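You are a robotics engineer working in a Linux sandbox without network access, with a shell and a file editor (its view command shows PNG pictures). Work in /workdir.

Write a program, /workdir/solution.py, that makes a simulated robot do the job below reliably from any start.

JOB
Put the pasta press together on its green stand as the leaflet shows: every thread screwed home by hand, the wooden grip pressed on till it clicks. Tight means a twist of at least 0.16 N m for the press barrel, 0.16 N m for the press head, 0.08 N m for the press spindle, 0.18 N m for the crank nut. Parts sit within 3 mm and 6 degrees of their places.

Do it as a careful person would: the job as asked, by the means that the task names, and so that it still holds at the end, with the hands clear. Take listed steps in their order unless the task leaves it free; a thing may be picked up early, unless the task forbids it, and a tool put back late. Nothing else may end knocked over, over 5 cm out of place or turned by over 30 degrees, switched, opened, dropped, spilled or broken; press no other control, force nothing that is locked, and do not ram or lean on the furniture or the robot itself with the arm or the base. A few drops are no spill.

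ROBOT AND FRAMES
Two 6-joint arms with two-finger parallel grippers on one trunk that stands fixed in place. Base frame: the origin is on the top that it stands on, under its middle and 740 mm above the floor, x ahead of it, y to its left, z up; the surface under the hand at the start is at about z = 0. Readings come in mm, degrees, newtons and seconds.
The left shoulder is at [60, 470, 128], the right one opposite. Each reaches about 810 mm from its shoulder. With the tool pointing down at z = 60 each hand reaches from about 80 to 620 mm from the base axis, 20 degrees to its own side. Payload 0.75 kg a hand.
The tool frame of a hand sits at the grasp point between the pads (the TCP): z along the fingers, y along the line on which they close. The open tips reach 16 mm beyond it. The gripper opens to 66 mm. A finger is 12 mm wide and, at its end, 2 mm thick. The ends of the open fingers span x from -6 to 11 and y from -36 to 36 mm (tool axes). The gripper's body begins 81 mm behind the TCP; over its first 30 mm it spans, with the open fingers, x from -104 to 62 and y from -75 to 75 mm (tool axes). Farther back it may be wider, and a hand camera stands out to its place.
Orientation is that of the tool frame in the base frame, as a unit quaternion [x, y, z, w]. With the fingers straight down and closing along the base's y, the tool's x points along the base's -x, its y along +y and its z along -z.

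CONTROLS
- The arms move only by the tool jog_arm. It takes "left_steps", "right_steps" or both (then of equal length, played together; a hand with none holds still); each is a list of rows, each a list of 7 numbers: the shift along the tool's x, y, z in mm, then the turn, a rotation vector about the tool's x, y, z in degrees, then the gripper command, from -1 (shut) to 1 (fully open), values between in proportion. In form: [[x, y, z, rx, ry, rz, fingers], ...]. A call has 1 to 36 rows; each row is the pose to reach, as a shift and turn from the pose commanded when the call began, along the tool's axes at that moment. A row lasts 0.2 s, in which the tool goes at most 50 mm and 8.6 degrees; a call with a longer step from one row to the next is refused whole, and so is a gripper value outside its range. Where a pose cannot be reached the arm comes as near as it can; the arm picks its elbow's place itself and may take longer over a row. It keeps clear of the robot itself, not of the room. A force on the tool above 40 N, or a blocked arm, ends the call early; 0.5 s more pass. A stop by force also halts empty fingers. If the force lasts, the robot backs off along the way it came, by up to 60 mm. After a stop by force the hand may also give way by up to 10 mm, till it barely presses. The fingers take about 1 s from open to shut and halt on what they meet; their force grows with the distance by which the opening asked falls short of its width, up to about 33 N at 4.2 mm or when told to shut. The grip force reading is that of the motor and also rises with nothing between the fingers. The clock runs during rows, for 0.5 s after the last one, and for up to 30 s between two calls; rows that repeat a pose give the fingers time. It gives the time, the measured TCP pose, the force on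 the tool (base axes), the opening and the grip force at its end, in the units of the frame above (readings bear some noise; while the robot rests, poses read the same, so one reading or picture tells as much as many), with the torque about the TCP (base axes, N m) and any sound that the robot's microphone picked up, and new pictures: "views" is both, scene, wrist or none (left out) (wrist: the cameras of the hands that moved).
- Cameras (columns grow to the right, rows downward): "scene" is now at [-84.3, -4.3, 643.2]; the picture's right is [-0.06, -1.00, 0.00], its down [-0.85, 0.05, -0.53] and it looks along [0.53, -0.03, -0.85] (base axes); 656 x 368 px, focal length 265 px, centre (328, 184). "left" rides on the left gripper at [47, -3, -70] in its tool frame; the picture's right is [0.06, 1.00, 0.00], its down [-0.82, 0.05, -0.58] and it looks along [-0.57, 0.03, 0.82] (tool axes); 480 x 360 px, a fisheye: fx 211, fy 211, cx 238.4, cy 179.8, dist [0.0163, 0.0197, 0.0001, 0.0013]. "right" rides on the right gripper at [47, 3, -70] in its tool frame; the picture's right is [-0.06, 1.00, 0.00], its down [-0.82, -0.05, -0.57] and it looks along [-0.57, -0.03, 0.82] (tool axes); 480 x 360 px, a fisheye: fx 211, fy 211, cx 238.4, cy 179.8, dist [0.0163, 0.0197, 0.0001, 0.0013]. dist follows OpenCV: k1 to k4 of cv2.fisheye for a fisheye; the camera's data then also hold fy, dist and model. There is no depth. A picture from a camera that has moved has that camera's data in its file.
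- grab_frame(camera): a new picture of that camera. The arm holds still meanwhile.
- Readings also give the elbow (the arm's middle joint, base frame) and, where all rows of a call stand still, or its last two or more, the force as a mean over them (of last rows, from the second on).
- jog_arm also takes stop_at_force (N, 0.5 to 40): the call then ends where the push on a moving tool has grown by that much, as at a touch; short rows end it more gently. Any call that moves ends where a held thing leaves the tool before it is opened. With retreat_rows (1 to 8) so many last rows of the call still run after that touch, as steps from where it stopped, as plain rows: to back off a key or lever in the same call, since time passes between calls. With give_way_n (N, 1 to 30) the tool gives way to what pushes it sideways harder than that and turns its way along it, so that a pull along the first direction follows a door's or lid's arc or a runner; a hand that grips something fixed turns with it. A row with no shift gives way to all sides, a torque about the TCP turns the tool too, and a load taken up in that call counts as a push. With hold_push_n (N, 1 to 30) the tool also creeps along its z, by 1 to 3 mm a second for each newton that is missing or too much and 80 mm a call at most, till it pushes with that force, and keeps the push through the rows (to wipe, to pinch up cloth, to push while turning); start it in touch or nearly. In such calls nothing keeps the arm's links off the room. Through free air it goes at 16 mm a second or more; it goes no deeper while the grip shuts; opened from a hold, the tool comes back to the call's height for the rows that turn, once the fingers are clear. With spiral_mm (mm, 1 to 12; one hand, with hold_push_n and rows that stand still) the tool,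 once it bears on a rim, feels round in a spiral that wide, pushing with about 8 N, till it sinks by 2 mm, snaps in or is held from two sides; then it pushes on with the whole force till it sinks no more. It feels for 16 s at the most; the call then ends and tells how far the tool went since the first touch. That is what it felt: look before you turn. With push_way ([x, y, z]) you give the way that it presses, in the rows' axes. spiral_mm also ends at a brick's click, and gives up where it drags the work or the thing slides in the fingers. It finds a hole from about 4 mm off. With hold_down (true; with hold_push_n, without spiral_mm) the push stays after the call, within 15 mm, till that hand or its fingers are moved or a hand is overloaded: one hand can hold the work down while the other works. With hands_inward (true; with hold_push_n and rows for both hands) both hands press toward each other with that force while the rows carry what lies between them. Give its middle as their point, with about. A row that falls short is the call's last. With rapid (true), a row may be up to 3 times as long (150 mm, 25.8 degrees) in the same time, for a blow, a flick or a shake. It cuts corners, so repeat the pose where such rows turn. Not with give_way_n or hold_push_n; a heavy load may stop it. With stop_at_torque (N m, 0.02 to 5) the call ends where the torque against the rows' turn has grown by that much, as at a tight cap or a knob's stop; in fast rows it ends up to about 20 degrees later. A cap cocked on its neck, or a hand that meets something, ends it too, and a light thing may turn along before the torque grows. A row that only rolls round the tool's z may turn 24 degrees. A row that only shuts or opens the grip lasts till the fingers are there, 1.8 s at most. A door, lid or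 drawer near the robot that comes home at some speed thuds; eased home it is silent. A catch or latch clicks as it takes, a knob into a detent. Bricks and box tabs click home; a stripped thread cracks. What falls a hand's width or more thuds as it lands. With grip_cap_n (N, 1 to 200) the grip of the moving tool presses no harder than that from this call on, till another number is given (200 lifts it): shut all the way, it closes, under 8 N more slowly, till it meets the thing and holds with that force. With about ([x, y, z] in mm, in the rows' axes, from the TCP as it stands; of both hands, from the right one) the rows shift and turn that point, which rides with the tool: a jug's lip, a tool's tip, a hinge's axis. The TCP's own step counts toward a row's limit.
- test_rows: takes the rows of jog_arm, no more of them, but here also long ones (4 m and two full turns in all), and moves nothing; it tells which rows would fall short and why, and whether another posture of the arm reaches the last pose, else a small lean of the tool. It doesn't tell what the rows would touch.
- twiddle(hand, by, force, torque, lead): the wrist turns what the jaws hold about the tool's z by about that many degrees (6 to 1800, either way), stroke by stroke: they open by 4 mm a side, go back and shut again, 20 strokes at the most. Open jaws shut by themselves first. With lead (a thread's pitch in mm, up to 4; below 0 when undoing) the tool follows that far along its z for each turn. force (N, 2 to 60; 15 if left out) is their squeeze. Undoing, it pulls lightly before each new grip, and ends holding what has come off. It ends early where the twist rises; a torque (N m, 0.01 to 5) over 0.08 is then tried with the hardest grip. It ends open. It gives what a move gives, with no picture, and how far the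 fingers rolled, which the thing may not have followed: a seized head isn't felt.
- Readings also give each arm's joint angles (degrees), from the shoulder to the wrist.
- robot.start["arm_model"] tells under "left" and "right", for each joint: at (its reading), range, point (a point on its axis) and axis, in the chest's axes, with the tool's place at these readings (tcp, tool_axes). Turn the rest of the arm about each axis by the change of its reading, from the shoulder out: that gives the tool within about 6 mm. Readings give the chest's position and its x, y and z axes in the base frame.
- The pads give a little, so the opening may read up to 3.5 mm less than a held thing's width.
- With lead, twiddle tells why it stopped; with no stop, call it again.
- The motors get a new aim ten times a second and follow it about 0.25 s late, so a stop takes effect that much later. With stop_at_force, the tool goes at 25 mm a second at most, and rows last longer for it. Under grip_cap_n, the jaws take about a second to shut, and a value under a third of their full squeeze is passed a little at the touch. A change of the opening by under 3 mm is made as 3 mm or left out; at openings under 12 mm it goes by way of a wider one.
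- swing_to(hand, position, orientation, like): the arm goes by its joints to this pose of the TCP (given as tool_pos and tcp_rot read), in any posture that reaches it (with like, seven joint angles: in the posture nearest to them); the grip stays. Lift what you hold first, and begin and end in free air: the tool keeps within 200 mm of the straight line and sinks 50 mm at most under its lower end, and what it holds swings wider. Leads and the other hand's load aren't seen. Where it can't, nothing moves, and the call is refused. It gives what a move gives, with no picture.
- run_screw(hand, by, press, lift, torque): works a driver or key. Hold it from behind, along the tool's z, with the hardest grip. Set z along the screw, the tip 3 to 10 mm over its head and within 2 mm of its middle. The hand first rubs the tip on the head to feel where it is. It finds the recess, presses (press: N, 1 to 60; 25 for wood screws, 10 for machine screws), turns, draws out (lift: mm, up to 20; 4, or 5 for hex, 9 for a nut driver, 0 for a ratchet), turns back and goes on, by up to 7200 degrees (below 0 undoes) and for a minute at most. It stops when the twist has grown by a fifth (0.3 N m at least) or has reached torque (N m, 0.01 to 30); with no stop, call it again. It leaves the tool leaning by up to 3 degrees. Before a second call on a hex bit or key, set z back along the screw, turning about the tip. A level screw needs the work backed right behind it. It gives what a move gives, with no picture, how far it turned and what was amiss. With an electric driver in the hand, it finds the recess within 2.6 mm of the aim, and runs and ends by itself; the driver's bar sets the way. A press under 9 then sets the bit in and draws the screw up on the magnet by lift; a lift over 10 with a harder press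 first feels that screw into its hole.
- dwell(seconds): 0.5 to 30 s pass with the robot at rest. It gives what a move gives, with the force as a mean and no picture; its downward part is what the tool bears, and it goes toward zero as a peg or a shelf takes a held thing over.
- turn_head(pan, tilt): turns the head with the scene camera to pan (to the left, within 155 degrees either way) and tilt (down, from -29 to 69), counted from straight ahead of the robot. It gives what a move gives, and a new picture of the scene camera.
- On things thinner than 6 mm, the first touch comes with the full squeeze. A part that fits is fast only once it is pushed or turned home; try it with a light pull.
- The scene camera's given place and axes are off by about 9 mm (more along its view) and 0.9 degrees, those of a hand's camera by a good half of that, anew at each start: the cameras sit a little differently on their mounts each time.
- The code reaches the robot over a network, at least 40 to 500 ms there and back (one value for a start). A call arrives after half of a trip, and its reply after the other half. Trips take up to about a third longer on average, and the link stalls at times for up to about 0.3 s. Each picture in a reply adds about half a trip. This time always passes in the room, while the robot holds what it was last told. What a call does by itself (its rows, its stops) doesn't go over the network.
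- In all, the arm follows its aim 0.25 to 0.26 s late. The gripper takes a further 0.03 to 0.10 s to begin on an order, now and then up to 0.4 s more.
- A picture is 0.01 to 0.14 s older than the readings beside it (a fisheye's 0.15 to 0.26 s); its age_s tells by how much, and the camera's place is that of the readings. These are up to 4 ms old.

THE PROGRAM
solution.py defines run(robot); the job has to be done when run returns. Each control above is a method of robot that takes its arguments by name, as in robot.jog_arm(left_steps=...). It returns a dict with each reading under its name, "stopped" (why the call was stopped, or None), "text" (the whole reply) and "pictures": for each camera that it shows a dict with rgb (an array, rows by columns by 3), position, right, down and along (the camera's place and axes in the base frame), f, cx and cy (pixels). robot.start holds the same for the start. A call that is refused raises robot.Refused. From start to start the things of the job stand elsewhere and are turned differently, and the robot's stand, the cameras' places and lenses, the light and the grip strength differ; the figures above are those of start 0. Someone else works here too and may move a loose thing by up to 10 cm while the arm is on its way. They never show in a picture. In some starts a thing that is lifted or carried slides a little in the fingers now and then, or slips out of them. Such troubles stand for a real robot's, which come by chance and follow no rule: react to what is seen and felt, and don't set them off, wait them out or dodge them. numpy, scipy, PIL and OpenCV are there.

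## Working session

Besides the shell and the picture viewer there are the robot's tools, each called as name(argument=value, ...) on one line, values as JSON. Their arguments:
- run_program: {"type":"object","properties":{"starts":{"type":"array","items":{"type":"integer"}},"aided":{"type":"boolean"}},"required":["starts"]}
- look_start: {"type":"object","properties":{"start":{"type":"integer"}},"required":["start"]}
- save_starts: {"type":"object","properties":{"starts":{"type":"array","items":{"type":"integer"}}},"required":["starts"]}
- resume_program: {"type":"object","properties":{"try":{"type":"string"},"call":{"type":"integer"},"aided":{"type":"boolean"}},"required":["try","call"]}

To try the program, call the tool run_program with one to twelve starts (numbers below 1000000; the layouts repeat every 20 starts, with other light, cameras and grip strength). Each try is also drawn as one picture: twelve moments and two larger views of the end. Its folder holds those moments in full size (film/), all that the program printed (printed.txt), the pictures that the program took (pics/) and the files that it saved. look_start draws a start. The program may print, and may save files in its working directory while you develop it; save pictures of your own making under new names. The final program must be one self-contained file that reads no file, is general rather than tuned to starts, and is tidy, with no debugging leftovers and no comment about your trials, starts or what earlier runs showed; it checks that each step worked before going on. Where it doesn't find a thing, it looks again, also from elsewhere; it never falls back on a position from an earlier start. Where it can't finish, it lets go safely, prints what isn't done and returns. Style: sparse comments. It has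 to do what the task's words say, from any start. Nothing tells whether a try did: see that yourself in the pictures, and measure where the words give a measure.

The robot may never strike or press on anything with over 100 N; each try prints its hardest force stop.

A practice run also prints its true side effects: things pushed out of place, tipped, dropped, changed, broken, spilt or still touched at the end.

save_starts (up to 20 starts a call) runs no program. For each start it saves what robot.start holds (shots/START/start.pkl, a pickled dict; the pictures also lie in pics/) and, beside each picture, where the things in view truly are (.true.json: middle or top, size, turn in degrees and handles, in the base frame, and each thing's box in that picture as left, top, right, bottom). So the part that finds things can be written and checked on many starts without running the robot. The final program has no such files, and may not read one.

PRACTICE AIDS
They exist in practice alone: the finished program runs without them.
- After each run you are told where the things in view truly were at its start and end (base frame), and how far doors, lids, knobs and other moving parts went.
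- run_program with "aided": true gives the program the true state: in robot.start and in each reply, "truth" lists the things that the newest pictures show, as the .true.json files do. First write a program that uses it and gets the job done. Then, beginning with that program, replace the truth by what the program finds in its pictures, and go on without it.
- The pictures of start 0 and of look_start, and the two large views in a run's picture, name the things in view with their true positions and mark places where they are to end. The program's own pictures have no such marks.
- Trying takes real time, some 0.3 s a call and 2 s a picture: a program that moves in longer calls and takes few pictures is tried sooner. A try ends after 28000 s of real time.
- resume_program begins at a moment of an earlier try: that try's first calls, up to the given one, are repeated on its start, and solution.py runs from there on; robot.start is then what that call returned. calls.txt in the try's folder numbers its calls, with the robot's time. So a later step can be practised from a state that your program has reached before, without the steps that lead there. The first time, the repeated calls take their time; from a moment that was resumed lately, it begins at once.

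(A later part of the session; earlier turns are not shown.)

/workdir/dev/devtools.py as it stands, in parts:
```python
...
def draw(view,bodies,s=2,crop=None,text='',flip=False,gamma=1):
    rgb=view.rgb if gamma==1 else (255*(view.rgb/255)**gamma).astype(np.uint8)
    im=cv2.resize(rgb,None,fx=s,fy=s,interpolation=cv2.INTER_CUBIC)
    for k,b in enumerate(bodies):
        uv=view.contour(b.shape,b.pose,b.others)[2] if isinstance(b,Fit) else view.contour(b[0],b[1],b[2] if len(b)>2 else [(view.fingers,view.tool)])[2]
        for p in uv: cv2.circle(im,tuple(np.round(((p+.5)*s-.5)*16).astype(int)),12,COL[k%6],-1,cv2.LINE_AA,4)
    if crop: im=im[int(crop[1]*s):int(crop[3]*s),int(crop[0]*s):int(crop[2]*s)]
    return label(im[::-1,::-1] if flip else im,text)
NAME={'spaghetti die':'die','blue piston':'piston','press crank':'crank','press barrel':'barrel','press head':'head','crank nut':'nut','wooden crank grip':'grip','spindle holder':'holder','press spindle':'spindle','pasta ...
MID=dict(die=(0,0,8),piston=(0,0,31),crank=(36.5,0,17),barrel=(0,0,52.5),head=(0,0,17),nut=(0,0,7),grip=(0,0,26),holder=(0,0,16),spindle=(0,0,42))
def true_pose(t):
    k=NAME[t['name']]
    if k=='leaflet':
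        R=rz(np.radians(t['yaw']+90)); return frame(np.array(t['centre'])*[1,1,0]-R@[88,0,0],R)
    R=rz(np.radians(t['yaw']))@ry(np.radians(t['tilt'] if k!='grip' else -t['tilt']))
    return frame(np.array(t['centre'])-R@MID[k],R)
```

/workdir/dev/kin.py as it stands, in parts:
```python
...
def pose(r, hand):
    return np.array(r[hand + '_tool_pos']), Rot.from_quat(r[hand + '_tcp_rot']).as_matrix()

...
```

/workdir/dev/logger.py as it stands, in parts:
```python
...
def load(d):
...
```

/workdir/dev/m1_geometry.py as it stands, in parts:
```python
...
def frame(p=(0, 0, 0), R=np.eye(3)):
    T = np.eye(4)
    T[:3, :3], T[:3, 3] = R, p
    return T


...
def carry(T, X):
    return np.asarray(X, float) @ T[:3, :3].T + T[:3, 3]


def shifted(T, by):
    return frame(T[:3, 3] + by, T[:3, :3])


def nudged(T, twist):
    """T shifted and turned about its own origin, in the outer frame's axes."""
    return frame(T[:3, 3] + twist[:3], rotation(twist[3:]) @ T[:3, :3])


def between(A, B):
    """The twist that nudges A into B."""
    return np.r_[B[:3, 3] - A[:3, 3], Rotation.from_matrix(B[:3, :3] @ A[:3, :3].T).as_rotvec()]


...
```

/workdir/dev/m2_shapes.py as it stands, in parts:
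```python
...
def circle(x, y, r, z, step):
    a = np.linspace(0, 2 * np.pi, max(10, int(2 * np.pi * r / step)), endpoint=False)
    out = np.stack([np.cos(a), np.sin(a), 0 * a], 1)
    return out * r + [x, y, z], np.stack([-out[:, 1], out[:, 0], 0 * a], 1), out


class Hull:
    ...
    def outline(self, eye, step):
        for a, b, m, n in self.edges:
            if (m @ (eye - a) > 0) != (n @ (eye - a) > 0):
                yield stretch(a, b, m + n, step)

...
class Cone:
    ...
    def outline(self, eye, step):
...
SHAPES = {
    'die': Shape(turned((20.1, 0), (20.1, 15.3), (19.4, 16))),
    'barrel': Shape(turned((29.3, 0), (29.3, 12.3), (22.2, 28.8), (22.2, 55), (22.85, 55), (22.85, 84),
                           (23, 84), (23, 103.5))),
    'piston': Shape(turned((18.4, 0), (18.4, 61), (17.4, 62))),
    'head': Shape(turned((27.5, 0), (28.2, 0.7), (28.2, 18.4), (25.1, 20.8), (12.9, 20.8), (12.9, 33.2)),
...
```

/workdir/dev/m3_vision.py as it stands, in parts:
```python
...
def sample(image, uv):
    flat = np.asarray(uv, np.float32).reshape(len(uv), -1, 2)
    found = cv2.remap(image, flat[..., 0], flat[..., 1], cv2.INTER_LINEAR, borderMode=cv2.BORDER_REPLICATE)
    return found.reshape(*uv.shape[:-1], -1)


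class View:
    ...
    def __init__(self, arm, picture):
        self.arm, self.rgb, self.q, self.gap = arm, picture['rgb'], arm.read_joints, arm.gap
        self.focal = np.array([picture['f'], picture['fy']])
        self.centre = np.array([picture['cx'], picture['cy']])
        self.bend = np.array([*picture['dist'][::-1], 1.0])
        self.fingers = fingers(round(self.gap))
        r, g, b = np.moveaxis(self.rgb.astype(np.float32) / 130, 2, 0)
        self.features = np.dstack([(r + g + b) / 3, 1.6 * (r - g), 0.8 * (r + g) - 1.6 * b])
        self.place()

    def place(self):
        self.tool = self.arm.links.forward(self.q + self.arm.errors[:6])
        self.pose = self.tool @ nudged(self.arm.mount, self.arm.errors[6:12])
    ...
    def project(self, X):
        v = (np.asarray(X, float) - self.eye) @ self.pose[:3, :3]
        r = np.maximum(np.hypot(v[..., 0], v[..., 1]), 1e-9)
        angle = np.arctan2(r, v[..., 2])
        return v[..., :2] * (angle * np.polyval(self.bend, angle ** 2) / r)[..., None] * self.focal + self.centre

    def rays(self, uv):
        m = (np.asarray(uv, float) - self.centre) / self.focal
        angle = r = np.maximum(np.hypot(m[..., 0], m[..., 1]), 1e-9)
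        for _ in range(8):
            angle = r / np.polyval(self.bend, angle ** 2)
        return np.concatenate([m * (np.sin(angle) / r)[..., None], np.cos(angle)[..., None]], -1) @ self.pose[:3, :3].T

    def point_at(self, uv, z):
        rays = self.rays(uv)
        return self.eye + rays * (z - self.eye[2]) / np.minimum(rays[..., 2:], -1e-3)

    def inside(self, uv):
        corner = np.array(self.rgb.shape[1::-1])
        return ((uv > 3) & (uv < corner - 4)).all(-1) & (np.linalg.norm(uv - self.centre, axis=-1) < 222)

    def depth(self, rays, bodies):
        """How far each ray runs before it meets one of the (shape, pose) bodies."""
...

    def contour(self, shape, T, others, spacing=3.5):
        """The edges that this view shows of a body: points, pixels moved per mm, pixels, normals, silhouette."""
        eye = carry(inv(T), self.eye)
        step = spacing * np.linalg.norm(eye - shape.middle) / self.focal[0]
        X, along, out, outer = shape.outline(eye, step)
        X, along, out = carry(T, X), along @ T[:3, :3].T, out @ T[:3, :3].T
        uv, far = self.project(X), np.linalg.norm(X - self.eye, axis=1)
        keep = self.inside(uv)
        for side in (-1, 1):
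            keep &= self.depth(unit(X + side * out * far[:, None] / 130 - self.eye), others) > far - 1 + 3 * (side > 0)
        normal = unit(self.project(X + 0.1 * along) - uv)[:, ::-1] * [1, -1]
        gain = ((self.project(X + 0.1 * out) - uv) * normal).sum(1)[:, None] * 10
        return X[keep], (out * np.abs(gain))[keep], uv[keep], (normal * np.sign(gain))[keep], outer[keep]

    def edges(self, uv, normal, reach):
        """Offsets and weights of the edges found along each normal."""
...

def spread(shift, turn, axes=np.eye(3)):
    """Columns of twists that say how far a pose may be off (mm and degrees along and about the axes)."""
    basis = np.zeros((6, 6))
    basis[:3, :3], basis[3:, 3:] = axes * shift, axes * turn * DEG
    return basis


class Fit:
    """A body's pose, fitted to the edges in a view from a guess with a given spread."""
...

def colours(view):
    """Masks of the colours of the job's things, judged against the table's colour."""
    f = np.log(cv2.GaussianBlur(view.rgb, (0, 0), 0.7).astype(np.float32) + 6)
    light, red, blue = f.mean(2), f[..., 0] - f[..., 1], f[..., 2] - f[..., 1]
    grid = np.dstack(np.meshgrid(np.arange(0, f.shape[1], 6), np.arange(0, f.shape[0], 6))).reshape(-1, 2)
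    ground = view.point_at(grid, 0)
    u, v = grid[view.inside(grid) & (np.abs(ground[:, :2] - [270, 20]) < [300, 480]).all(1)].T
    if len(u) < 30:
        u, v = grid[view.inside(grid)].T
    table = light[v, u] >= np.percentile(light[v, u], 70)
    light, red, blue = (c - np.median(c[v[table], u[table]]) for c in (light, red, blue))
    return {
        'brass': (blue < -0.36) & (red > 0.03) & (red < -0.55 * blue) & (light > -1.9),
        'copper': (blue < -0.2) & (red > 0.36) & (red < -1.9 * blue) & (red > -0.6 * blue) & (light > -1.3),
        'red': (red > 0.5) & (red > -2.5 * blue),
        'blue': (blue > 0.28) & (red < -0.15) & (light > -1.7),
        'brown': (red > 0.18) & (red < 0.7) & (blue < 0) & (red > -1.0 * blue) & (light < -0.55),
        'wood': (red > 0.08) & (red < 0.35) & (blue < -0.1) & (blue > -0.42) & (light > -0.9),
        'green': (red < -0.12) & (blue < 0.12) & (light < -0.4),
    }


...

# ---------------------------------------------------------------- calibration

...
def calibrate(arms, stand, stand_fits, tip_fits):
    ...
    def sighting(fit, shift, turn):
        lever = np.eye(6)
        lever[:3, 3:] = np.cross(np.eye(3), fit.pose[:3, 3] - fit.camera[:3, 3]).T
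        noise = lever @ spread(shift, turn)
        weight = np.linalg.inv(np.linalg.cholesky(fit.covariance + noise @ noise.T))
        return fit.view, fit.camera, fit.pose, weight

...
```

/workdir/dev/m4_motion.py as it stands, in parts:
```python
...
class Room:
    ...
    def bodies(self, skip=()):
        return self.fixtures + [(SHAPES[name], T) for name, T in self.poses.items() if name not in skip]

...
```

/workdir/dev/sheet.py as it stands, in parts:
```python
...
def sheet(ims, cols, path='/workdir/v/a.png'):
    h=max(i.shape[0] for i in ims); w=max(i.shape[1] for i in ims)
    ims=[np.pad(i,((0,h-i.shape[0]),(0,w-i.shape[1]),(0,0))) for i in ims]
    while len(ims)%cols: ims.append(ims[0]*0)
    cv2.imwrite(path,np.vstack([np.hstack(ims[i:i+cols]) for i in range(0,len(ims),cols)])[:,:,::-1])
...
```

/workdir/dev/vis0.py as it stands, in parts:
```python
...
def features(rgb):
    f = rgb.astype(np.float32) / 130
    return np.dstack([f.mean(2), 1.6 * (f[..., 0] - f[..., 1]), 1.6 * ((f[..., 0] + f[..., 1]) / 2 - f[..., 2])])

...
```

run_program(starts=[20,22,24,25,26,27,29,30,35,37], aided=true)

```text
start 20: the program ran to its end; ended at 76 s after 23 calls; force stops 0; side effects: none; picture: runs/012_start20/film.png
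truly, at the start (base frame, mm): spaghetti die middle [434.0, 326.0, 8.0], turned 26.0 degrees; blue piston middle [279.0, 239.0, 31.0], turned -145.0 degrees; press crank middle [485.0, -53.0, 17.0], turned -72.0 degrees; press barrel middle [202.0, 147.0, 27.0], turned 4.0 degrees; press head middle [200.0, -122.0, 17.0], turned 103.0 degrees; press spindle middle [467.0, 89.0, 13.0], turned -24.0 degrees; crank nut middle [429.0, -314.0, 7.0], turned 126.0 degrees; wooden crank grip middle [187.0, -266.0, 12.0], turned 170.0 degrees; spindle holder middle [420.0, -170.0, 16.0], turned -90.0 degrees; pasta press leaflet middle [641.0, -103.0, 133.0], turned -88.0 degrees
truly, at the end (base frame, mm): blue piston middle [279.0, 239.0, 31.0], turned -145.0 degrees; press crank middle [485.0, -53.0, 17.0], turned -72.0 degrees; press head middle [200.0, -122.0, 17.0], turned 103.0 degrees; press spindle middle [467.0, 89.0, 13.0], turned -24.0 degrees; crank nut middle [429.0, -314.0, 7.0], turned 126.0 degrees; wooden crank grip middle [187.0, -266.0, 12.0], turned 170.0 degrees; spindle holder middle [420.0, -170.0, 16.0], turned -90.0 degrees; pasta press leaflet middle [641.0, -103.0, 133.0], turned -88.0 degrees
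cpu 5 calls 23 t 76.1 views 20 [357.1 -20.9   0. ]

start 22: the program ran to its end; ended at 78 s after 23 calls; force stops 0; side effects: none; picture: runs/012_start22/film.png
truly, at the start (base frame, mm): spaghetti die middle [334.0, -194.0, 8.0], turned 149.0 degrees; blue piston middle [387.0, 290.0, 31.0], turned -100.0 degrees; press crank middle [139.0, -44.0, 17.0], turned 32.0 degrees; press barrel middle [413.0, 133.0, 27.0], turned -166.0 degrees; press head middle [133.0, 230.0, 17.0], turned 157.0 degrees; press spindle middle [293.0, 156.0, 13.0], turned 58.0 degrees; crank nut middle [537.0, -203.0, 7.0], turned 82.0 degrees; wooden crank grip middle [115.0, -127.0, 12.0], turned -92.0 degrees; spindle holder middle [420.0, -170.0, 16.0], turned -90.0 degrees; pasta press leaflet middle [612.0, 80.0, 133.0], turned -83.0 degrees
truly, at the end (base frame, mm): spaghetti die middle [334.0, -194.0, 8.0], turned 149.0 degrees; blue piston middle [387.0, 290.0, 31.0], turned -100.0 degrees; press crank middle [139.0, -44.0, 17.0], turned 32.0 degrees; press barrel middle [413.0, 133.0, 27.0], turned -166.0 degrees; press head middle [133.0, 230.0, 17.0], turned 157.0 degrees; press spindle middle [293.0, 156.0, 13.0], turned 58.0 degrees; crank nut middle [537.0, -203.0, 7.0], turned 82.0 degrees; wooden crank grip middle [115.0, -127.0, 12.0], turned -92.0 degrees; spindle holder middle [420.0, -170.0, 16.0], turned -90.0 degrees; pasta press leaflet middle [612.0, 80.0, 133.0], turned -83.0 degrees
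cpu 5 calls 23 t 77.8 views 20 [352.9 -19.1   0. ]

start 24: the program ran to its end; ended at 80 s after 23 calls; force stops 0; side effects: none; picture: runs/012_start24/film.png
truly, at the start (base frame, mm): spaghetti die middle [281.0, -65.0, 8.0], turned 70.0 degrees; blue piston middle [148.0, 136.0, 31.0], turned -120.0 degrees; press crank middle [346.0, -197.0, 17.0], turned -12.0 degrees; press barrel middle [315.0, 345.0, 27.0], turned 86.0 degrees; press head middle [117.0, 55.0, 17.0], turned 171.0 degrees; press spindle middle [196.0, 215.0, 13.0], turned -17.0 degrees; crank nut middle [418.0, 196.0, 7.0], turned 63.0 degrees; wooden crank grip middle [376.0, -99.0, 12.0], turned 51.0 degrees; spindle holder middle [370.0, -20.0, 16.0], turned -90.0 degrees; pasta press leaflet middle [578.0, 143.0, 133.0], turned -89.0 degrees
truly, at the end (base frame, mm): spaghetti die middle [281.0, -65.0, 8.0], turned 70.0 degrees; blue piston middle [148.0, 136.0, 31.0], turned -120.0 degrees; press crank middle [346.0, -197.0, 17.0], turned -12.0 degrees; press barrel middle [315.0, 345.0, 27.0], turned 86.0 degrees; press head middle [117.0, 55.0, 17.0], turned 171.0 degrees; press spindle middle [196.0, 215.0, 13.0], turned -17.0 degrees; crank nut middle [418.0, 196.0, 7.0], turned 63.0 degrees; wooden crank grip middle [376.0, -99.0, 12.0], turned 51.0 degrees; spindle holder middle [370.0, -20.0, 16.0], turned -90.0 degrees; pasta press leaflet middle [578.0, 143.0, 133.0], turned -89.0 degrees
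cpu 5 calls 23 t 79.8 views 20 [299.4 131.5   0. ]

start 25: the program ran to its end; ended at 77 s after 23 calls; force stops 0; side effects: none; picture: runs/012_start25/film.png
truly, at the start (base frame, mm): spaghetti die middle [191.0, 168.0, 8.0], turned 167.0 degrees; blue piston middle [294.0, 189.0, 31.0], turned -146.0 degrees; press crank middle [151.0, -24.0, 17.0], turned -37.0 degrees; press barrel middle [436.0, 55.0, 27.0], turned -145.0 degrees; press head middle [273.0, 284.0, 17.0], turned 4.0 degrees; press spindle middle [16.0, -137.0, 13.0], turned 64.0 degrees; crank nut middle [302.0, -161.0, 7.0], turned 149.0 degrees; wooden crank grip middle [349.0, -255.0, 12.0], turned -164.0 degrees; spindle holder middle [370.0, -170.0, 16.0], turned -90.0 degrees; pasta press leaflet middle [614.0, -3.0, 133.0], turned -90.0 degrees
truly, at the end (base frame, mm): spaghetti die middle [191.0, 168.0, 8.0], turned 167.0 degrees; blue piston middle [294.0, 189.0, 31.0], turned -146.0 degrees; press crank middle [151.0, -24.0, 17.0], turned -37.0 degrees; press barrel middle [436.0, 55.0, 27.0], turned -145.0 degrees; press head middle [273.0, 284.0, 17.0], turned 4.0 degrees; press spindle middle [16.0, -137.0, 13.0], turned 64.0 degrees; crank nut middle [302.0, -161.0, 7.0], turned 149.0 degrees; wooden crank grip middle [349.0, -255.0, 12.0], turned -164.0 degrees; spindle holder middle [370.0, -170.0, 16.0], turned -90.0 degrees; pasta press leaflet middle [614.0, -3.0, 133.0], turned -90.0 degrees
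cpu 5 calls 23 t 76.7 views 20 [305.7 -25.8   0. ]

start 26: the program ran to its end; ended at 79 s after 23 calls; force stops 0; side effects: none; picture: runs/012_start26/film.png
truly, at the start (base frame, mm): spaghetti die middle [424.0, 350.0, 8.0], turned -139.0 degrees; blue piston middle [120.0, 139.0, 31.0], turned -180.0 degrees; press crank middle [196.0, 36.0, 17.0], turned 108.0 degrees; press barrel middle [492.0, 89.0, 27.0], turned -7.0 degrees; press head middle [402.0, 254.0, 17.0], turned -120.0 degrees; press spindle middle [294.0, -186.0, 13.0], turned -151.0 degrees; crank nut middle [409.0, -195.0, 7.0], turned 39.0 degrees; wooden crank grip middle [518.0, -302.0, 12.0], turned -32.0 degrees; spindle holder middle [420.0, -120.0, 16.0], turned -90.0 degrees; pasta press leaflet middle [659.0, 30.0, 133.0], turned -90.0 degrees
truly, at the end (base frame, mm): spaghetti die middle [424.0, 350.0, 8.0], turned -139.0 degrees; blue piston middle [120.0, 139.0, 31.0], turned -180.0 degrees; press crank middle [196.0, 36.0, 17.0], turned 108.0 degrees; press barrel middle [492.0, 89.0, 27.0], turned -7.0 degrees; press head middle [402.0, 254.0, 17.0], turned -120.0 degrees; press spindle middle [294.0, -186.0, 13.0], turned -151.0 degrees; crank nut middle [409.0, -195.0, 7.0], turned 39.0 degrees; wooden crank grip middle [518.0, -302.0, 12.0], turned -32.0 degrees; spindle holder middle [420.0, -120.0, 16.0], turned -90.0 degrees; pasta press leaflet middle [659.0, 30.0, 133.0], turned -90.0 degrees
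cpu 5 calls 23 t 79.1 views 20 [353.6  25.4   0. ]

start 27: the program ran to its end; ended at 78 s after 23 calls; force stops 0; side effects: none; picture: runs/012_start27/film.png
truly, at the start (base frame, mm): spaghetti die middle [93.0, 8.0, 8.0], turned 107.0 degrees; blue piston middle [245.0, -40.0, 31.0], turned -175.0 degrees; press crank middle [480.0, -325.0, 17.0], turned -164.0 degrees; press barrel middle [477.0, 68.0, 27.0], turned -79.0 degrees; press head middle [283.0, 317.0, 17.0], turned -108.0 degrees; press spindle middle [450.0, -38.0, 13.0], turned -149.0 degrees; crank nut middle [256.0, -117.0, 7.0], turned -113.0 degrees; wooden crank grip middle [264.0, -191.0, 12.0], turned -135.0 degrees; spindle holder middle [420.0, -170.0, 16.0], turned -90.0 degrees; pasta press leaflet middle [650.0, 47.0, 133.0], turned -91.0 degrees
truly, at the end (base frame, mm): spaghetti die middle [93.0, 8.0, 8.0], turned 107.0 degrees; blue piston middle [245.0, -40.0, 31.0], turned -175.0 degrees; press crank middle [480.0, -325.0, 17.0], turned -164.0 degrees; press barrel middle [477.0, 68.0, 27.0], turned -79.0 degrees; press head middle [283.0, 317.0, 17.0], turned -108.0 degrees; press spindle middle [450.0, -38.0, 13.0], turned -149.0 degrees; crank nut middle [256.0, -117.0, 7.0], turned -113.0 degrees; wooden crank grip middle [264.0, -191.0, 12.0], turned -135.0 degrees; spindle holder middle [420.0, -170.0, 16.0], turned -90.0 degrees; pasta press leaflet middle [650.0, 47.0, 133.0], turned -91.0 degrees
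cpu 5 calls 23 t 77.7 views 20 [354.4 -22.1   0. ]

start 29: the program ran to its end; ended at 83 s after 23 calls; force stops 0; side effects: none; picture: runs/012_start29/film.png
truly, at the start (base frame, mm): spaghetti die middle [413.0, 121.0, 8.0], turned -66.0 degrees; blue piston middle [327.0, 252.0, 31.0], turned 19.0 degrees; press crank middle [224.0, -106.0, 17.0], turned -31.0 degrees; press barrel middle [398.0, 354.0, 27.0], turned -122.0 degrees; press head middle [180.0, 298.0, 17.0], turned -81.0 degrees; press spindle middle [146.0, 122.0, 13.0], turned -136.0 degrees; crank nut middle [288.0, -214.0, 7.0], turned 107.0 degrees; wooden crank grip middle [185.0, 32.0, 12.0], turned 124.0 degrees; spindle holder middle [370.0, -70.0, 16.0], turned -90.0 degrees; pasta press leaflet middle [582.0, 53.0, 133.0], turned -87.0 degrees
truly, at the end (base frame, mm): spaghetti die middle [413.0, 121.0, 8.0], turned -66.0 degrees; blue piston middle [327.0, 252.0, 31.0], turned 19.0 degrees; press crank middle [224.0, -106.0, 17.0], turned -31.0 degrees; press barrel middle [398.0, 354.0, 27.0], turned -122.0 degrees; press head middle [180.0, 298.0, 17.0], turned -81.0 degrees; press spindle middle [146.0, 122.0, 13.0], turned -136.0 degrees; crank nut middle [288.0, -214.0, 7.0], turned 107.0 degrees; wooden crank grip middle [185.0, 32.0, 12.0], turned 124.0 degrees; spindle holder middle [370.0, -70.0, 16.0], turned -90.0 degrees; pasta press leaflet middle [582.0, 53.0, 133.0], turned -87.0 degrees
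cpu 5 calls 23 t 82.5 views 20 [300.8  78.3   0. ]

start 30: the program ran to its end; ended at 83 s after 23 calls; force stops 0; side effects: none; picture: runs/012_start30/film.png
truly, at the start (base frame, mm): spaghetti die middle [257.0, 251.0, 8.0], turned -59.0 degrees; blue piston middle [228.0, 103.0, 31.0], turned -38.0 degrees; press crank middle [131.0, -120.0, 17.0], turned 97.0 degrees; press barrel middle [104.0, 220.0, 27.0], turned -160.0 degrees; press head middle [436.0, 272.0, 17.0], turned -60.0 degrees; press spindle middle [474.0, 21.0, 13.0], turned 84.0 degrees; crank nut middle [451.0, 149.0, 7.0], turned 123.0 degrees; wooden crank grip middle [391.0, -183.0, 12.0], turned 117.0 degrees; spindle holder middle [420.0, -70.0, 16.0], turned -90.0 degrees; pasta press leaflet middle [645.0, 74.0, 133.0], turned -89.0 degrees
truly, at the end (base frame, mm): spaghetti die middle [257.0, 251.0, 8.0], turned -59.0 degrees; blue piston middle [228.0, 103.0, 31.0], turned -38.0 degrees; press crank middle [131.0, -120.0, 17.0], turned 97.0 degrees; press barrel middle [104.0, 220.0, 27.0], turned -160.0 degrees; press head middle [436.0, 272.0, 17.0], turned -60.0 degrees; press spindle middle [474.0, 21.0, 13.0], turned 84.0 degrees; crank nut middle [451.0, 149.0, 7.0], turned 123.0 degrees; wooden crank grip middle [391.0, -183.0, 12.0], turned 117.0 degrees; spindle holder middle [420.0, -70.0, 16.0], turned -90.0 degrees; pasta press leaflet middle [645.0, 74.0, 133.0], turned -89.0 degrees
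cpu 5 calls 23 t 82.7 views 20 [353.5  76.1   0. ]

start 35: the program ran to its end; ended at 82 s after 23 calls; force stops 0; side effects: none; picture: runs/012_start35/film.png
truly, at the start (base frame, mm): spaghetti die middle [430.0, 111.0, 8.0], turned 112.0 degrees; blue piston middle [118.0, 223.0, 31.0], turned -95.0 degrees; press crank middle [134.0, -123.0, 17.0], turned 54.0 degrees; press barrel middle [349.0, 445.0, 27.0], turned 103.0 degrees; press head middle [153.0, 82.0, 17.0], turned 153.0 degrees; press spindle middle [237.0, 304.0, 13.0], turned -76.0 degrees; wooden crank grip middle [405.0, -219.0, 12.0], turned -5.0 degrees; spindle holder middle [370.0, -20.0, 16.0], turned -90.0 degrees; pasta press leaflet middle [578.0, 133.0, 133.0], turned -92.0 degrees
truly, at the end (base frame, mm): spaghetti die middle [430.0, 111.0, 8.0], turned 112.0 degrees; press crank middle [134.0, -123.0, 17.0], turned 54.0 degrees; press barrel middle [349.0, 445.0, 27.0], turned 103.0 degrees; press head middle [153.0, 82.0, 17.0], turned 153.0 degrees; crank nut middle [41.0, 88.0, 7.0], turned -79.0 degrees; wooden crank grip middle [405.0, -219.0, 12.0], turned -5.0 degrees; spindle holder middle [370.0, -20.0, 16.0], turned -90.0 degrees; pasta press leaflet middle [578.0, 133.0, 133.0], turned -92.0 degrees
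cpu 5 calls 23 t 82.0 views 20 [301.2 131.    0. ]

start 37: the program ran to its end; ended at 78 s after 23 calls; force stops 0; side effects: none; picture: runs/012_start37/film.png
truly, at the start (base frame, mm): spaghetti die middle [126.0, -28.0, 8.0], turned 75.0 degrees; blue piston middle [217.0, 324.0, 31.0], turned -149.0 degrees; press crank middle [213.0, -205.0, 17.0], turned -76.0 degrees; press barrel middle [340.0, 248.0, 27.0], turned -142.0 degrees; press head middle [105.0, 156.0, 17.0], turned -30.0 degrees; press spindle middle [263.0, -355.0, 13.0], turned 143.0 degrees; crank nut middle [185.0, -11.0, 7.0], turned 69.0 degrees; wooden crank grip middle [407.0, -294.0, 12.0], turned 169.0 degrees; spindle holder middle [370.0, -120.0, 16.0], turned -90.0 degrees; pasta press leaflet middle [541.0, 85.0, 133.0], turned -91.0 degrees
truly, at the end (base frame, mm): spaghetti die middle [126.0, -28.0, 8.0], turned 75.0 degrees; blue piston middle [217.0, 324.0, 31.0], turned -149.0 degrees; press crank middle [213.0, -205.0, 17.0], turned -76.0 degrees; press barrel middle [340.0, 248.0, 27.0], turned -142.0 degrees; press head middle [105.0, 156.0, 17.0], turned -30.0 degrees; press spindle middle [263.0, -355.0, 13.0], turned 143.0 degrees; crank nut middle [185.0, -11.0, 7.0], turned 69.0 degrees; wooden crank grip middle [407.0, -294.0, 12.0], turned 169.0 degrees; spindle holder middle [370.0, -120.0, 16.0], turned -90.0 degrees; pasta press leaflet middle [541.0, 85.0, 133.0], turned -91.0 degrees
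cpu 5 calls 23 t 77.6 views 20 [306.9  29.8   0. ]
```

```bash
cd /workdir/dev; python3 - <<'E'
s=open('m3_vision.py').read()
a=s.index('def colours(view)'); b=s.index('# ---------------------------------------------------------------- calibration')
s=s[:a]+'''# ---------------------------------------------------------------- finding things

# Each loose thing's colour and the ways it can rest on the table: tilt of its axis, height of its origin.
LOOSE = {
    'die': ('copper', [(0, 0)]),
    'barrel': ('brass', [(94, 30.1), (0, 0)]),
    'piston': ('blue', [(0, 0), (90, 18.4)]),
    'head': ('brass', [(0, 0)]),
    'spindle': ('steel', [(90, 12.5)]),
    'crank': ('red', [(0, 0)]),
    'nut': ('brass', [(0, 0)]),
    'grip': ('brown', [(83.6, 8.05)]),
    'holder': ('wood', [(0, 0)]),
}


def over_table(X):
    return (np.abs(X[..., :2] - [280, 0]) < [370, 560]).all(-1)


def colours(view):
    """Masks of the colours of the job's things, judged against the table's colour."""
    f = np.log(cv2.GaussianBlur(view.rgb, (0, 0), 0.7).astype(np.float32) + 6)
    light, red, blue = f.mean(2), f[..., 0] - f[..., 1], f[..., 2] - f[..., 1]
    grid = np.dstack(np.meshgrid(np.arange(0, f.shape[1], 6), np.arange(0, f.shape[0], 6))).reshape(-1, 2)
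    ground = view.inside(grid) & over_table(view.point_at(grid, 0))
    u, v = grid[ground if ground.sum() > 200 else view.inside(grid)].T
    table = light[v, u] >= np.percentile(light[v, u], 70)
    light, red, blue = (c - np.median(c[v[table], u[table]]) for c in (light, red, blue))
    grain = np.abs(light - cv2.GaussianBlur(light, (0, 0), 2))
    plain = (np.abs(red) < 0.15) & (blue > -0.15) & (blue < 0.35) & (light > -1.5)
    return {
        'brass': (blue < -0.36) & (red > 0.0) & (red < -0.6 * blue) & (light > -1.9),
        'copper': (blue < -0.15) & (red > 0.33) & (red < -2.2 * blue) & (red > -0.6 * blue) & (light > -1.3),
        'red': (red > 0.45) & (red > -2.5 * blue),
        'blue': (blue > 0.25) & (red < -0.15) & (light > -1.7),
        'brown': (red > 0.15) & (red < 0.7) & (blue < 0.03) & (red > -1.0 * blue) & (light < -0.5),
        'wood': (red > 0.07) & (red < 0.35) & (blue < -0.08) & (blue > -0.42) & (light > -1.1),
        'green': (red < -0.12) & (blue < 0.12) & (light < -0.4),
        'steel': (cv2.GaussianBlur(grain, (0, 0), 1.5) > 0.03) & (cv2.erode(plain.astype(np.uint8), np.ones((5, 5))) > 0),
    }


def patches(mask, least=12):
    """Pixel coordinates of each patch in a mask."""
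    mask = cv2.morphologyEx(mask.astype(np.uint8), cv2.MORPH_OPEN, np.ones((3, 3)))
    count, labels, stats, _ = cv2.connectedComponentsWithStats(cv2.morphologyEx(mask, cv2.MORPH_CLOSE, np.ones((3, 3))))
    return [np.argwhere(labels == i)[:, ::-1] for i in range(1, count) if stats[i, cv2.CC_STAT_AREA] >= least]


def share(view, colour, uv):
    """The share of these pixels that show a colour."""
    uv = uv[view.inside(uv)]
    return sample(view.masks[colour].astype(np.float32), uv).mean() if len(uv) else 0.0


def spot_stand(view):
    """The best fit of the stand round a brass ring on green, in a view that may be off by degrees."""
    fits = []
    for patch in patches(view.masks['brass'], 30):
        ring = view.point_at(patch, 90)
        centre = (ring.min(0) + ring.max(0)) / 2
        if not 38 < np.ptp(ring, axis=0).max() < 80 or not over_table(centre):
            continue
        if share(view, 'green', view.project(circle(*centre[:2], 34, 82, 8)[0])) < 0.45:
            continue
        for yaw in np.array([0, 15, -15, 30, -30, 45, -45, 60, -60, 75, -75, 90]) * DEG:
            fits.append(Fit(view, SHAPES['stand'], frame(centre * [1, 1, 0], rz(yaw)), spread(10, (4, 4, 6)), reach=12))
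            if fits[-1].score > 0.7:
                break
    return max(fits, key=lambda fit: fit.score * min(1, fit.count / 150), default=None)


def spot_leaflet(views, others):
    """The leaflet's pose: a search for its pale face before a darker ground, then a fit of its edges."""
    grid = np.stack(np.meshgrid(np.arange(380, 660, 12.0), np.arange(-330, 331, 12.0), np.arange(-20, 21, 5) * DEG), -1)
    grid = grid.reshape(-1, 3)
    edge = [(y, 1.0, 0, 1) for y in np.linspace(-190, 190, 7)]
    edge += [(210 * side, t, side, 0) for side in (-1, 1) for t in (0.5, 0.7, 0.9)]
    votes = np.zeros(len(grid))
    for view in views:
        grey = np.log(cv2.GaussianBlur(view.features[..., 0], (0, 0), 1.5) + 0.05)
        free = view.free(others)
        shades = []
        for out in (-9, 9):
            x, y, z = np.transpose([(135 * (t + up * out / 297), y + side * out, 265 * (t + up * out / 297))
                                    for y, t, side, up in edge])
            c, s = np.cos(grid[:, 2:]), np.sin(grid[:, 2:])
            uv = view.project(np.stack([grid[:, :1] + c * x - s * y, grid[:, 1:2] + s * x + c * y, z + 0 * c], -1))
            shades.append(np.where(sample(free, uv)[..., 0] > 0.99, sample(grey, uv)[..., 0], np.nan))
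        votes += np.nansum(np.clip(shades[0] - shades[1], -0.2, 0.6), axis=1)
    x, y, yaw = grid[np.argmax(votes)]
    fits = [Fit(view, SHAPES['leaflet'], frame((x, y, 0), rz(yaw)), spread((10, 10, 1), (0.3, 1, 4)), others, reach=12)
            for view in views]
    best = max(fits, key=lambda fit: fit.count * (fit.score - 0.5))
    return best.pose if best.score > 0.6 and best.count > 80 else None


def likeness(name, fit):
    """How well a fit's edges and colours match a thing, and how much of the thing is in view."""
    view, colour = fit.view, LOOSE[name][0]
    _, _, uv, normal, outer = view.contour(fit.shape, fit.pose, fit.others)
    whole = len(fit.shape.outline(carry(inv(fit.pose), view.eye), view.step(fit.shape, fit.pose))[0])
    if outer.sum() < 6:
        return 0.0, 0.0
    uv, normal = uv[outer], normal[outer]
    contrast = share(view, colour, uv - 2.5 * normal) - share(view, colour, uv + (7 if colour == 'steel' else 3) * normal)
    return fit.score * np.clip(0.4 + contrast, 0, 1), fit.count / whole


def spot(view, name, others, rests=None):
    """Fits of a loose thing at the patches of its colour, with their likeness."""
    colour, ways = LOOSE[name]
    shape, free, found = SHAPES[name], view.free(others), []
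    for patch in patches(view.masks[colour] & (free > 0.5)):
        for tilt, height in ways[:rests]:
            rest = frame(height * UP, ry(tilt * DEG))
            middle = carry(rest, shape.middle * [1, 1, 0.35 if name == 'crank' else 1])
            ground = view.point_at(patch, middle[2])
            centre = ground.mean(0)
            far = np.linalg.norm(centre - view.eye)
            width = np.linalg.norm(np.ptp(patch, axis=0)) * far / view.focal[0]
            if not over_table(centre) or far > 560 or not 0.9 < width / shape.size < 3.2:
                continue
            long = np.linalg.eigh(np.cov(ground[:, :2].T))[1][:, 1]
            for yaw in np.arctan2(long[1], long[0]) + np.array([0, np.pi] if tilt or name == 'crank' else [0]):
                guess = frame(centre * [1, 1, 0], rz(yaw)) @ shifted(rest, -middle * [1, 1, 0])
                fit = Fit(view, shape, guess, spread((6, 6, 0.7), (0.2, 0.2, 10), about=centre - guess[:3, 3]), others,
                          reach=12 if far < 260 else 6)
                like, part = likeness(name, fit)
                found.append((like * min(1, part + 0.25), fit))
    return found


'''+s[b:]
s=s.replace('''def spread(shift, turn, axes=np.eye(3)):
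    """Columns of twists that say how far a pose may be off (mm and degrees along and about the axes)."""
    basis = np.zeros((6, 6))
    basis[:3, :3], basis[3:, 3:] = axes * shift, axes * turn * DEG
''','''def spread(shift, turn, axes=np.eye(3), about=(0, 0, 0)):
    """Columns of twists that say how far a pose may be off: mm along the axes, degrees about them through a point."""
    basis = np.zeros((6, 6))
    basis[:3, :3], basis[3:, 3:] = axes * shift, axes * turn * DEG
    basis[:3, 3:] = np.cross(about, basis[3:, 3:].T).T
''')
s=s.replace('''        eye = carry(inv(T), self.eye)
        step = spacing * np.linalg.norm(eye - shape.middle) / self.focal[0]
        X, along, out, outer = shape.outline(eye, step)
''','''        X, along, out, outer = shape.outline(carry(inv(T), self.eye), self.step(shape, T))
''').replace('''    def contour(self, shape, T, others, spacing=3.5):''','''    def free(self, bodies):
        """A mask of the pixels that show neither the fingers nor these bodies."""
        height, width = self.rgb.shape[:2]
        grid = np.dstack(np.meshgrid(np.arange(1.5, width, 4), np.arange(1.5, height, 4)))
        uv = grid.reshape(-1, 2)
        free = self.inside(uv) & np.isinf(self.depth(self.rays(uv), list(bodies) + [(self.fingers, self.tool)]))
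        return cv2.resize(free.reshape(grid.shape[:2]).astype(np.float32), (width, height))

    def step(self, shape, T):
        return 3.2 * np.linalg.norm(carry(T, shape.middle) - self.eye) / self.focal[0]

    def contour(self, shape, T, others):''')
s=s.replace('''        self.place()

    def place''','''        self.place()
        self.masks = colours(self)

    def place''')
s=s.replace("def spot(view, name, others, rests=None):","def spot(view, name, others, free, rests=None):").replace("shape, free, found = SHAPES[name], view.free(others), []","shape, found = SHAPES[name], []")
s=s.replace('''        lever = np.eye(6)
        lever[:3, 3:] = np.cross(np.eye(3), fit.pose[:3, 3] - fit.camera[:3, 3]).T
        noise = lever @ spread(shift, turn)
''','''        noise = spread(shift, turn, about=fit.camera[:3, 3] - fit.pose[:3, 3])
''')
open('m3_vision.py','w').write(s)
E
cat > t1.py <<'E'
from devtools import *; from m5_survey import *
import glob
from multiprocessing import Pool
def one(d):
    c,truth=pickle.load(open(d+'/cell.pkl','rb')); out=[]; t0=time.time()
    S=c.room.poses['stand']; h=truth['spindle holder']['centre']; G=S@inv(frame((h[0]-70,h[1]+150,0)))
    for v in c.views: v.masks=colours(v)
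    Lf=spot_leaflet(c.views[:8],c.room.bodies(['leaflet'])); msg=f"{d[-7:]} leaflet {between(G@true_pose(truth['pasta press leaflet']),Lf)[[0,1,5]]*[1,1,57]} {time.time()-t0:.1f}s"
    c.room.poses['leaflet']=Lf; t0=time.time()
    for i,v in enumerate(c.views):
        O=c.room.bodies(); free=v.free(O)
        for n,t in truth.items():
            k=NAME[n]
            if k=='leaflet': continue
            T=G@true_pose(t)
            for q,f in spot(v,k,O,free,1):
                e=np.linalg.norm(carry(f.pose,MID[k])-carry(T,MID[k])); ax=f.pose[:3,0 if k=='crank' else 2]@T[:3,0 if k=='crank' else 2]
                out.append((d,i,k,q,e,ax,np.linalg.norm(f.pose[:3,3]-v.eye),f.score,f.pose))
    return msg+f' {time.time()-t0:.1f}s',out
if __name__=='__main__':
    R=[]
    with Pool(2) as p:
        for m,o in p.map(one,sorted(glob.glob('/workdir/runs/012*'))): print(m); R+=o
    pickle.dump(R,open('det.pkl','wb'))
    for k in LOOSE:
        print(k)
        good=lambda r: r[4]<9 and (r[5]>.95 or k=='spindle')
        D=sorted({r[0] for r in R})
        print('  best true ',np.array([max([r[3] for r in R if r[0]==d and r[2]==k and good(r)],default=0) for d in D]),[sum(r[3]>.6 for r in R if r[0]==d and r[2]==k and good(r)) for d in D])
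        print('  best false',np.array([max([r[3] for r in R if r[0]==d and r[2]==k and not good(r)],default=0) for d in D]))
E
export OMP_NUM_THREADS=1 OPENBLAS_NUM_THREADS=1; python3 t1.py
```

```text
multiprocessing.pool.RemoteTraceback: 
"""
Traceback (most recent call last):
  File "/workdir/dev/t1.py", line 8, in one
    Lf=spot_leaflet(c.views[:8],c.room.bodies(['leaflet'])); msg=f"{d[-7:]} leaflet {between(G@true_pose(truth['pasta press leaflet']),Lf)[[0,1,5]]*[1,1,57]} {time.time()-t0:.1f}s"
                                                                                     ~~~~~~~^^^^^^^^^^^^^^^^^^^^^^^^^^^^^^^^^^^^^^^^^^^^^^
  File "/workdir/dev/m1_geometry.py", line 62, in between
    return np.r_[B[:3, 3] - A[:3, 3], Rotation.from_matrix(B[:3, :3] @ A[:3, :3].T).as_rotvec()]
                 ~^^^^^^^
TypeError: 'NoneType' object is not subscriptable
"""

The above exception was the direct cause of the following exception:

Traceback (most recent call last):
  File "/workdir/dev/t1.py", line 23, in <module>
    for m,o in p.map(one,sorted(glob.glob('/workdir/runs/012*'))): print(m); R+=o
               ~~~~~^^^^^^^^^^^^^^^^^^^^^^^^^^^^^^^^^^^^^^^^^^^^^
TypeError: 'NoneType' object is not subscriptable
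```

```bash
cd /workdir/dev; cat > t2.py <<'E'
from devtools import *; from m5_survey import *
import glob
ims=[]
for d in sorted(glob.glob('/workdir/runs/012*')):
    c,truth=pickle.load(open(d+'/cell.pkl','rb'))
    S=c.room.poses['stand']; h=truth['spindle holder']['centre']; G=S@inv(frame((h[0]-70,h[1]+150,0))); T=G@true_pose(truth['pasta press leaflet']); O=c.room.bodies(['leaflet'])
    Lf=spot_leaflet(c.views[:8],O); F=[Fit(v,SHAPES['leaflet'],T,spread((10,10,1),(.3,1,4)),O,reach=12) for v in c.views[:8]]
    print(d[-2:],None if Lf is None else between(T,Lf)*[1,1,1,57,57,57],np.array([f.score for f in F]),[f.count for f in F])
    if Lf is None: ims+=[draw(f.view,[f],.75) for f in (F[0],F[3])]
sheet(ims[:8],4)
E
python3 t2.py
```

```text
20 [-3.73 -1.33  2.31 -0.33 -0.68  0.48] [0.77 0.97 0.98 0.83 0.93 0.96 0.89 0.96] [131, 62, 43, 206, 113, 66, 122, 82]
22 [-4.9  -0.33  0.85  0.11 -1.15 -0.21] [0.77 0.97 0.94 0.68 0.98 0.97 0.67 0.99] [195, 130, 120, 116, 66, 43, 170, 69]
24 [  0.94 -11.67   1.34   0.19  -0.25   2.22] [0.76 0.9  0.72 0.84 0.9  0.95 0.71 0.87] [204, 138, 94, 56, 54, 39, 132, 49]
25 [-4.23 -0.54  1.72  0.2  -0.44  0.61] [0.88 0.86 0.85 0.81 0.98 0.94 0.64 0.98] [188, 100, 60, 185, 99, 99, 114, 73]
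26 [-4.12  0.24  0.79  0.31 -0.32  0.16] [0.82 0.9  0.91 0.72 0.99 0.95 0.67 0.88] [167, 90, 50, 158, 79, 49, 127, 67]
27 [-4.51 -0.31  1.05  0.16 -0.19  0.45] [0.96 0.97 0.96 0.78 0.98 0.97 0.74 0.98] [188, 110, 60, 153, 81, 53, 152, 88]
29 None [0.94 0.89 0.88 0.96 0.84 0.99 0.85 0.72] [215, 113, 63, 128, 112, 55, 111, 54]
30 [ 7.3  -0.14  1.46 -0.04  0.01  0.64] [0.95 0.98 0.92 0.93 0.98 0.96 0.64 0.66] [188, 119, 64, 119, 64, 51, 124, 140]
35 [20.79  9.84  0.64  0.23  0.49 -0.17] [0.67 0.83 0.78 0.63 1.   0.98 0.73 0.6 ] [232, 159, 82, 60, 45, 38, 128, 48]
37 [ 5.18 -0.12  0.73  0.3  -0.31  0.96] [0.83 0.88 0.97 0.55 0.96 0.98 0.63 0.58] [236, 153, 85, 160, 71, 55, 178, 63]
```

View /workdir/v/a.png

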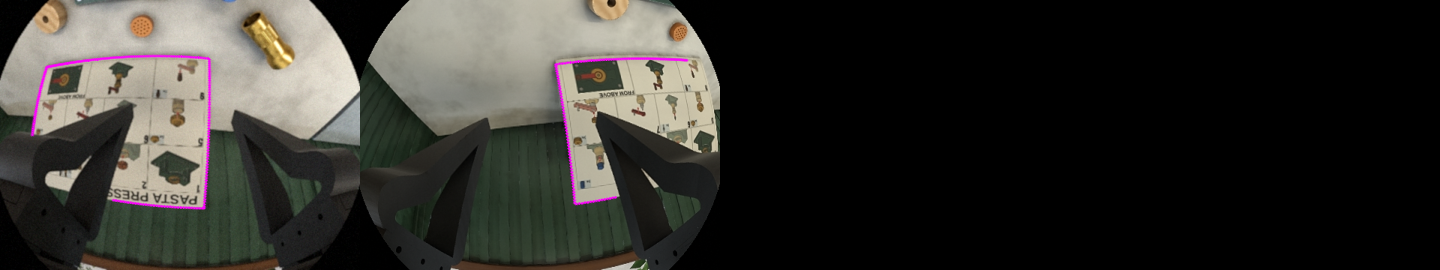

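```bash
cd /workdir/dev; python3 - <<'E'
s=open('m3_vision.py').read()
s=s.replace("np.clip(shades[0] - shades[1], -0.2, 0.6)","np.clip(shades[0] - shades[1], 0, 0.5) - 0.2")
a=s.index("    x, y, yaw = grid[np.argmax(votes)]"); b=s.index("def likeness")
s=s[:a]+'''    x, y, yaw = grid[np.argmax(votes)]
    pose = frame((x, y, 0), rz(yaw))
    for reach in (12, 6):
        fits = [Fit(view, SHAPES['leaflet'], pose, spread((8, 8, 0.5), (0.2, 0.5, 3)), others, reach) for view in views]
        fits = [fit for fit in fits if fit.score > 0.6]
        if sum(fit.count for fit in fits) < 150:
            return None
        pose = fuse(fits)
    return pose


'''+s[b:]
s=s.replace('''# ---------------------------------------------------------------- finding things
''','''def fuse(fits):
    """The mean pose of several fits, each trusted where it is sure."""
    floor = spread(0.5, 0.2)
    weights = [np.linalg.inv(fit.covariance + floor @ floor) for fit in fits]
    pull = sum(w @ between(fits[0].pose, fit.pose) for w, fit in zip(weights, fits))
    return nudged(fits[0].pose, np.linalg.solve(sum(weights), pull))


# ---------------------------------------------------------------- finding things
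''')
open('m3_vision.py','w').write(s)
E
export OMP_NUM_THREADS=1 OPENBLAS_NUM_THREADS=1; python3 t1.py
```

```text
start20 leaflet [-3.74 -1.22  0.53] 0.7s 4.5s
start22 leaflet [ 1.18 -3.13  1.74] 0.6s 4.1s
start24 leaflet [ 2.54 -1.17  0.4 ] 0.7s 4.8s
start25 leaflet [ 0.93 -2.75  1.82] 0.6s 4.5s
start26 leaflet [-1.61 -1.26  0.97] 0.6s 5.2s
start27 leaflet [-0.79 -1.19  1.29] 0.6s 4.8s
start29 leaflet [ 8.58 -0.1   1.19] 0.6s 4.9s
start30 leaflet [ 7.41 -0.43  1.39] 0.6s 5.1s
start35 leaflet [19.55  7.83  0.01] 0.7s 4.6s
start37 leaflet [ 2.21 -0.51  0.98] 0.6s 4.5s
die
  best true  [1. 1. 1. 1. 1. 1. 1. 1. 1. 1.] [np.int64(9), np.int64(12), np.int64(8), np.int64(6), np.int64(10), np.int64(5), np.int64(16), np.int64(10), np.int64(18), np.int64(9)]
  best false [0.   0.19 0.18 0.21 0.   0.   0.   0.12 0.22 0.  ]
barrel
  best true  [1.   1.   0.98 0.99 1.   1.   0.98 0.98 0.99 1.  ] [np.int64(3), np.int64(10), np.int64(3), np.int64(13), np.int64(11), np.int64(11), np.int64(6), np.int64(3), np.int64(3), np.int64(7)]
  best false [0.67 0.71 0.56 0.68 0.7  0.71 0.65 0.6  0.64 0.66]
piston
  best true  [1. 1. 1. 1. 1. 1. 1. 1. 1. 1.] [np.int64(6), np.int64(8), np.int64(10), np.int64(8), np.int64(4), np.int64(13), np.int64(10), np.int64(14), np.int64(5), np.int64(5)]
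  best false [0.27 0.   0.04 0.   0.36 0.17 0.24 0.   0.54 0.  ]
head
  best true  [0.98 0.97 0.98 0.98 0.99 0.97 0.98 0.98 0.96 0.97] [np.int64(8), np.int64(4), np.int64(6), np.int64(4), np.int64(12), np.int64(4), np.int64(8), np.int64(10), np.int64(8), np.int64(5)]
  best false [0.49 0.56 0.77 0.48 0.71 0.48 0.42 0.34 0.63 0.54]
spindle
  best true  [0.72 0.76 0.78 0.71 0.83 0.78 0.94 0.72 0.73 0.84] [np.int64(14), np.int64(10), np.int64(4), np.int64(3), np.int64(12), np.int64(8), np.int64(10), np.int64(2), np.int64(5), np.int64(2)]
  best false [0.62 0.62 0.67 0.68 0.68 0.62 0.79 0.65 0.63 0.69]
crank
  best true  [1.   0.98 0.95 0.98 1.   0.99 0.97 0.96 0.95 0.99] [np.int64(14), np.int64(4), np.int64(6), np.int64(8), np.int64(9), np.int64(8), np.int64(8), np.int64(5), np.int64(4), np.int64(6)]
  best false [0.72 0.69 0.71 0.71 0.7  0.74 0.66 0.69 0.65 0.62]
nut
  best true  [0.98 1.   1.   1.   1.   1.   1.   1.   1.   1.  ] [np.int64(10), np.int64(15), np.int64(16), np.int64(10), np.int64(11), np.int64(13), np.int64(7), np.int64(14), np.int64(5), np.int64(13)]
  best false [0.   0.69 0.71 0.74 0.91 0.71 0.59 0.78 0.6  0.13]
grip
  best true  [1. 1. 1. 1. 1. 1. 1. 1. 1. 1.] [np.int64(4), np.int64(6), np.int64(9), np.int64(8), np.int64(8), np.int64(10), np.int64(12), np.int64(10), np.int64(5), np.int64(7)]
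  best false [0.79 0.71 0.99 0.84 0.82 0.82 0.94 0.87 0.74 0.77]
holder
  best true  [1.   1.   1.   1.   1.   1.   1.   1.   0.99 1.  ] [np.int64(12), np.int64(13), np.int64(9), np.int64(12), np.int64(16), np.int64(15), np.int64(14), np.int64(14), np.int64(11), np.int64(13)]
  best false [0.27 0.27 0.37 0.17 0.2  0.13 0.21 0.22 0.48 0.21]
```

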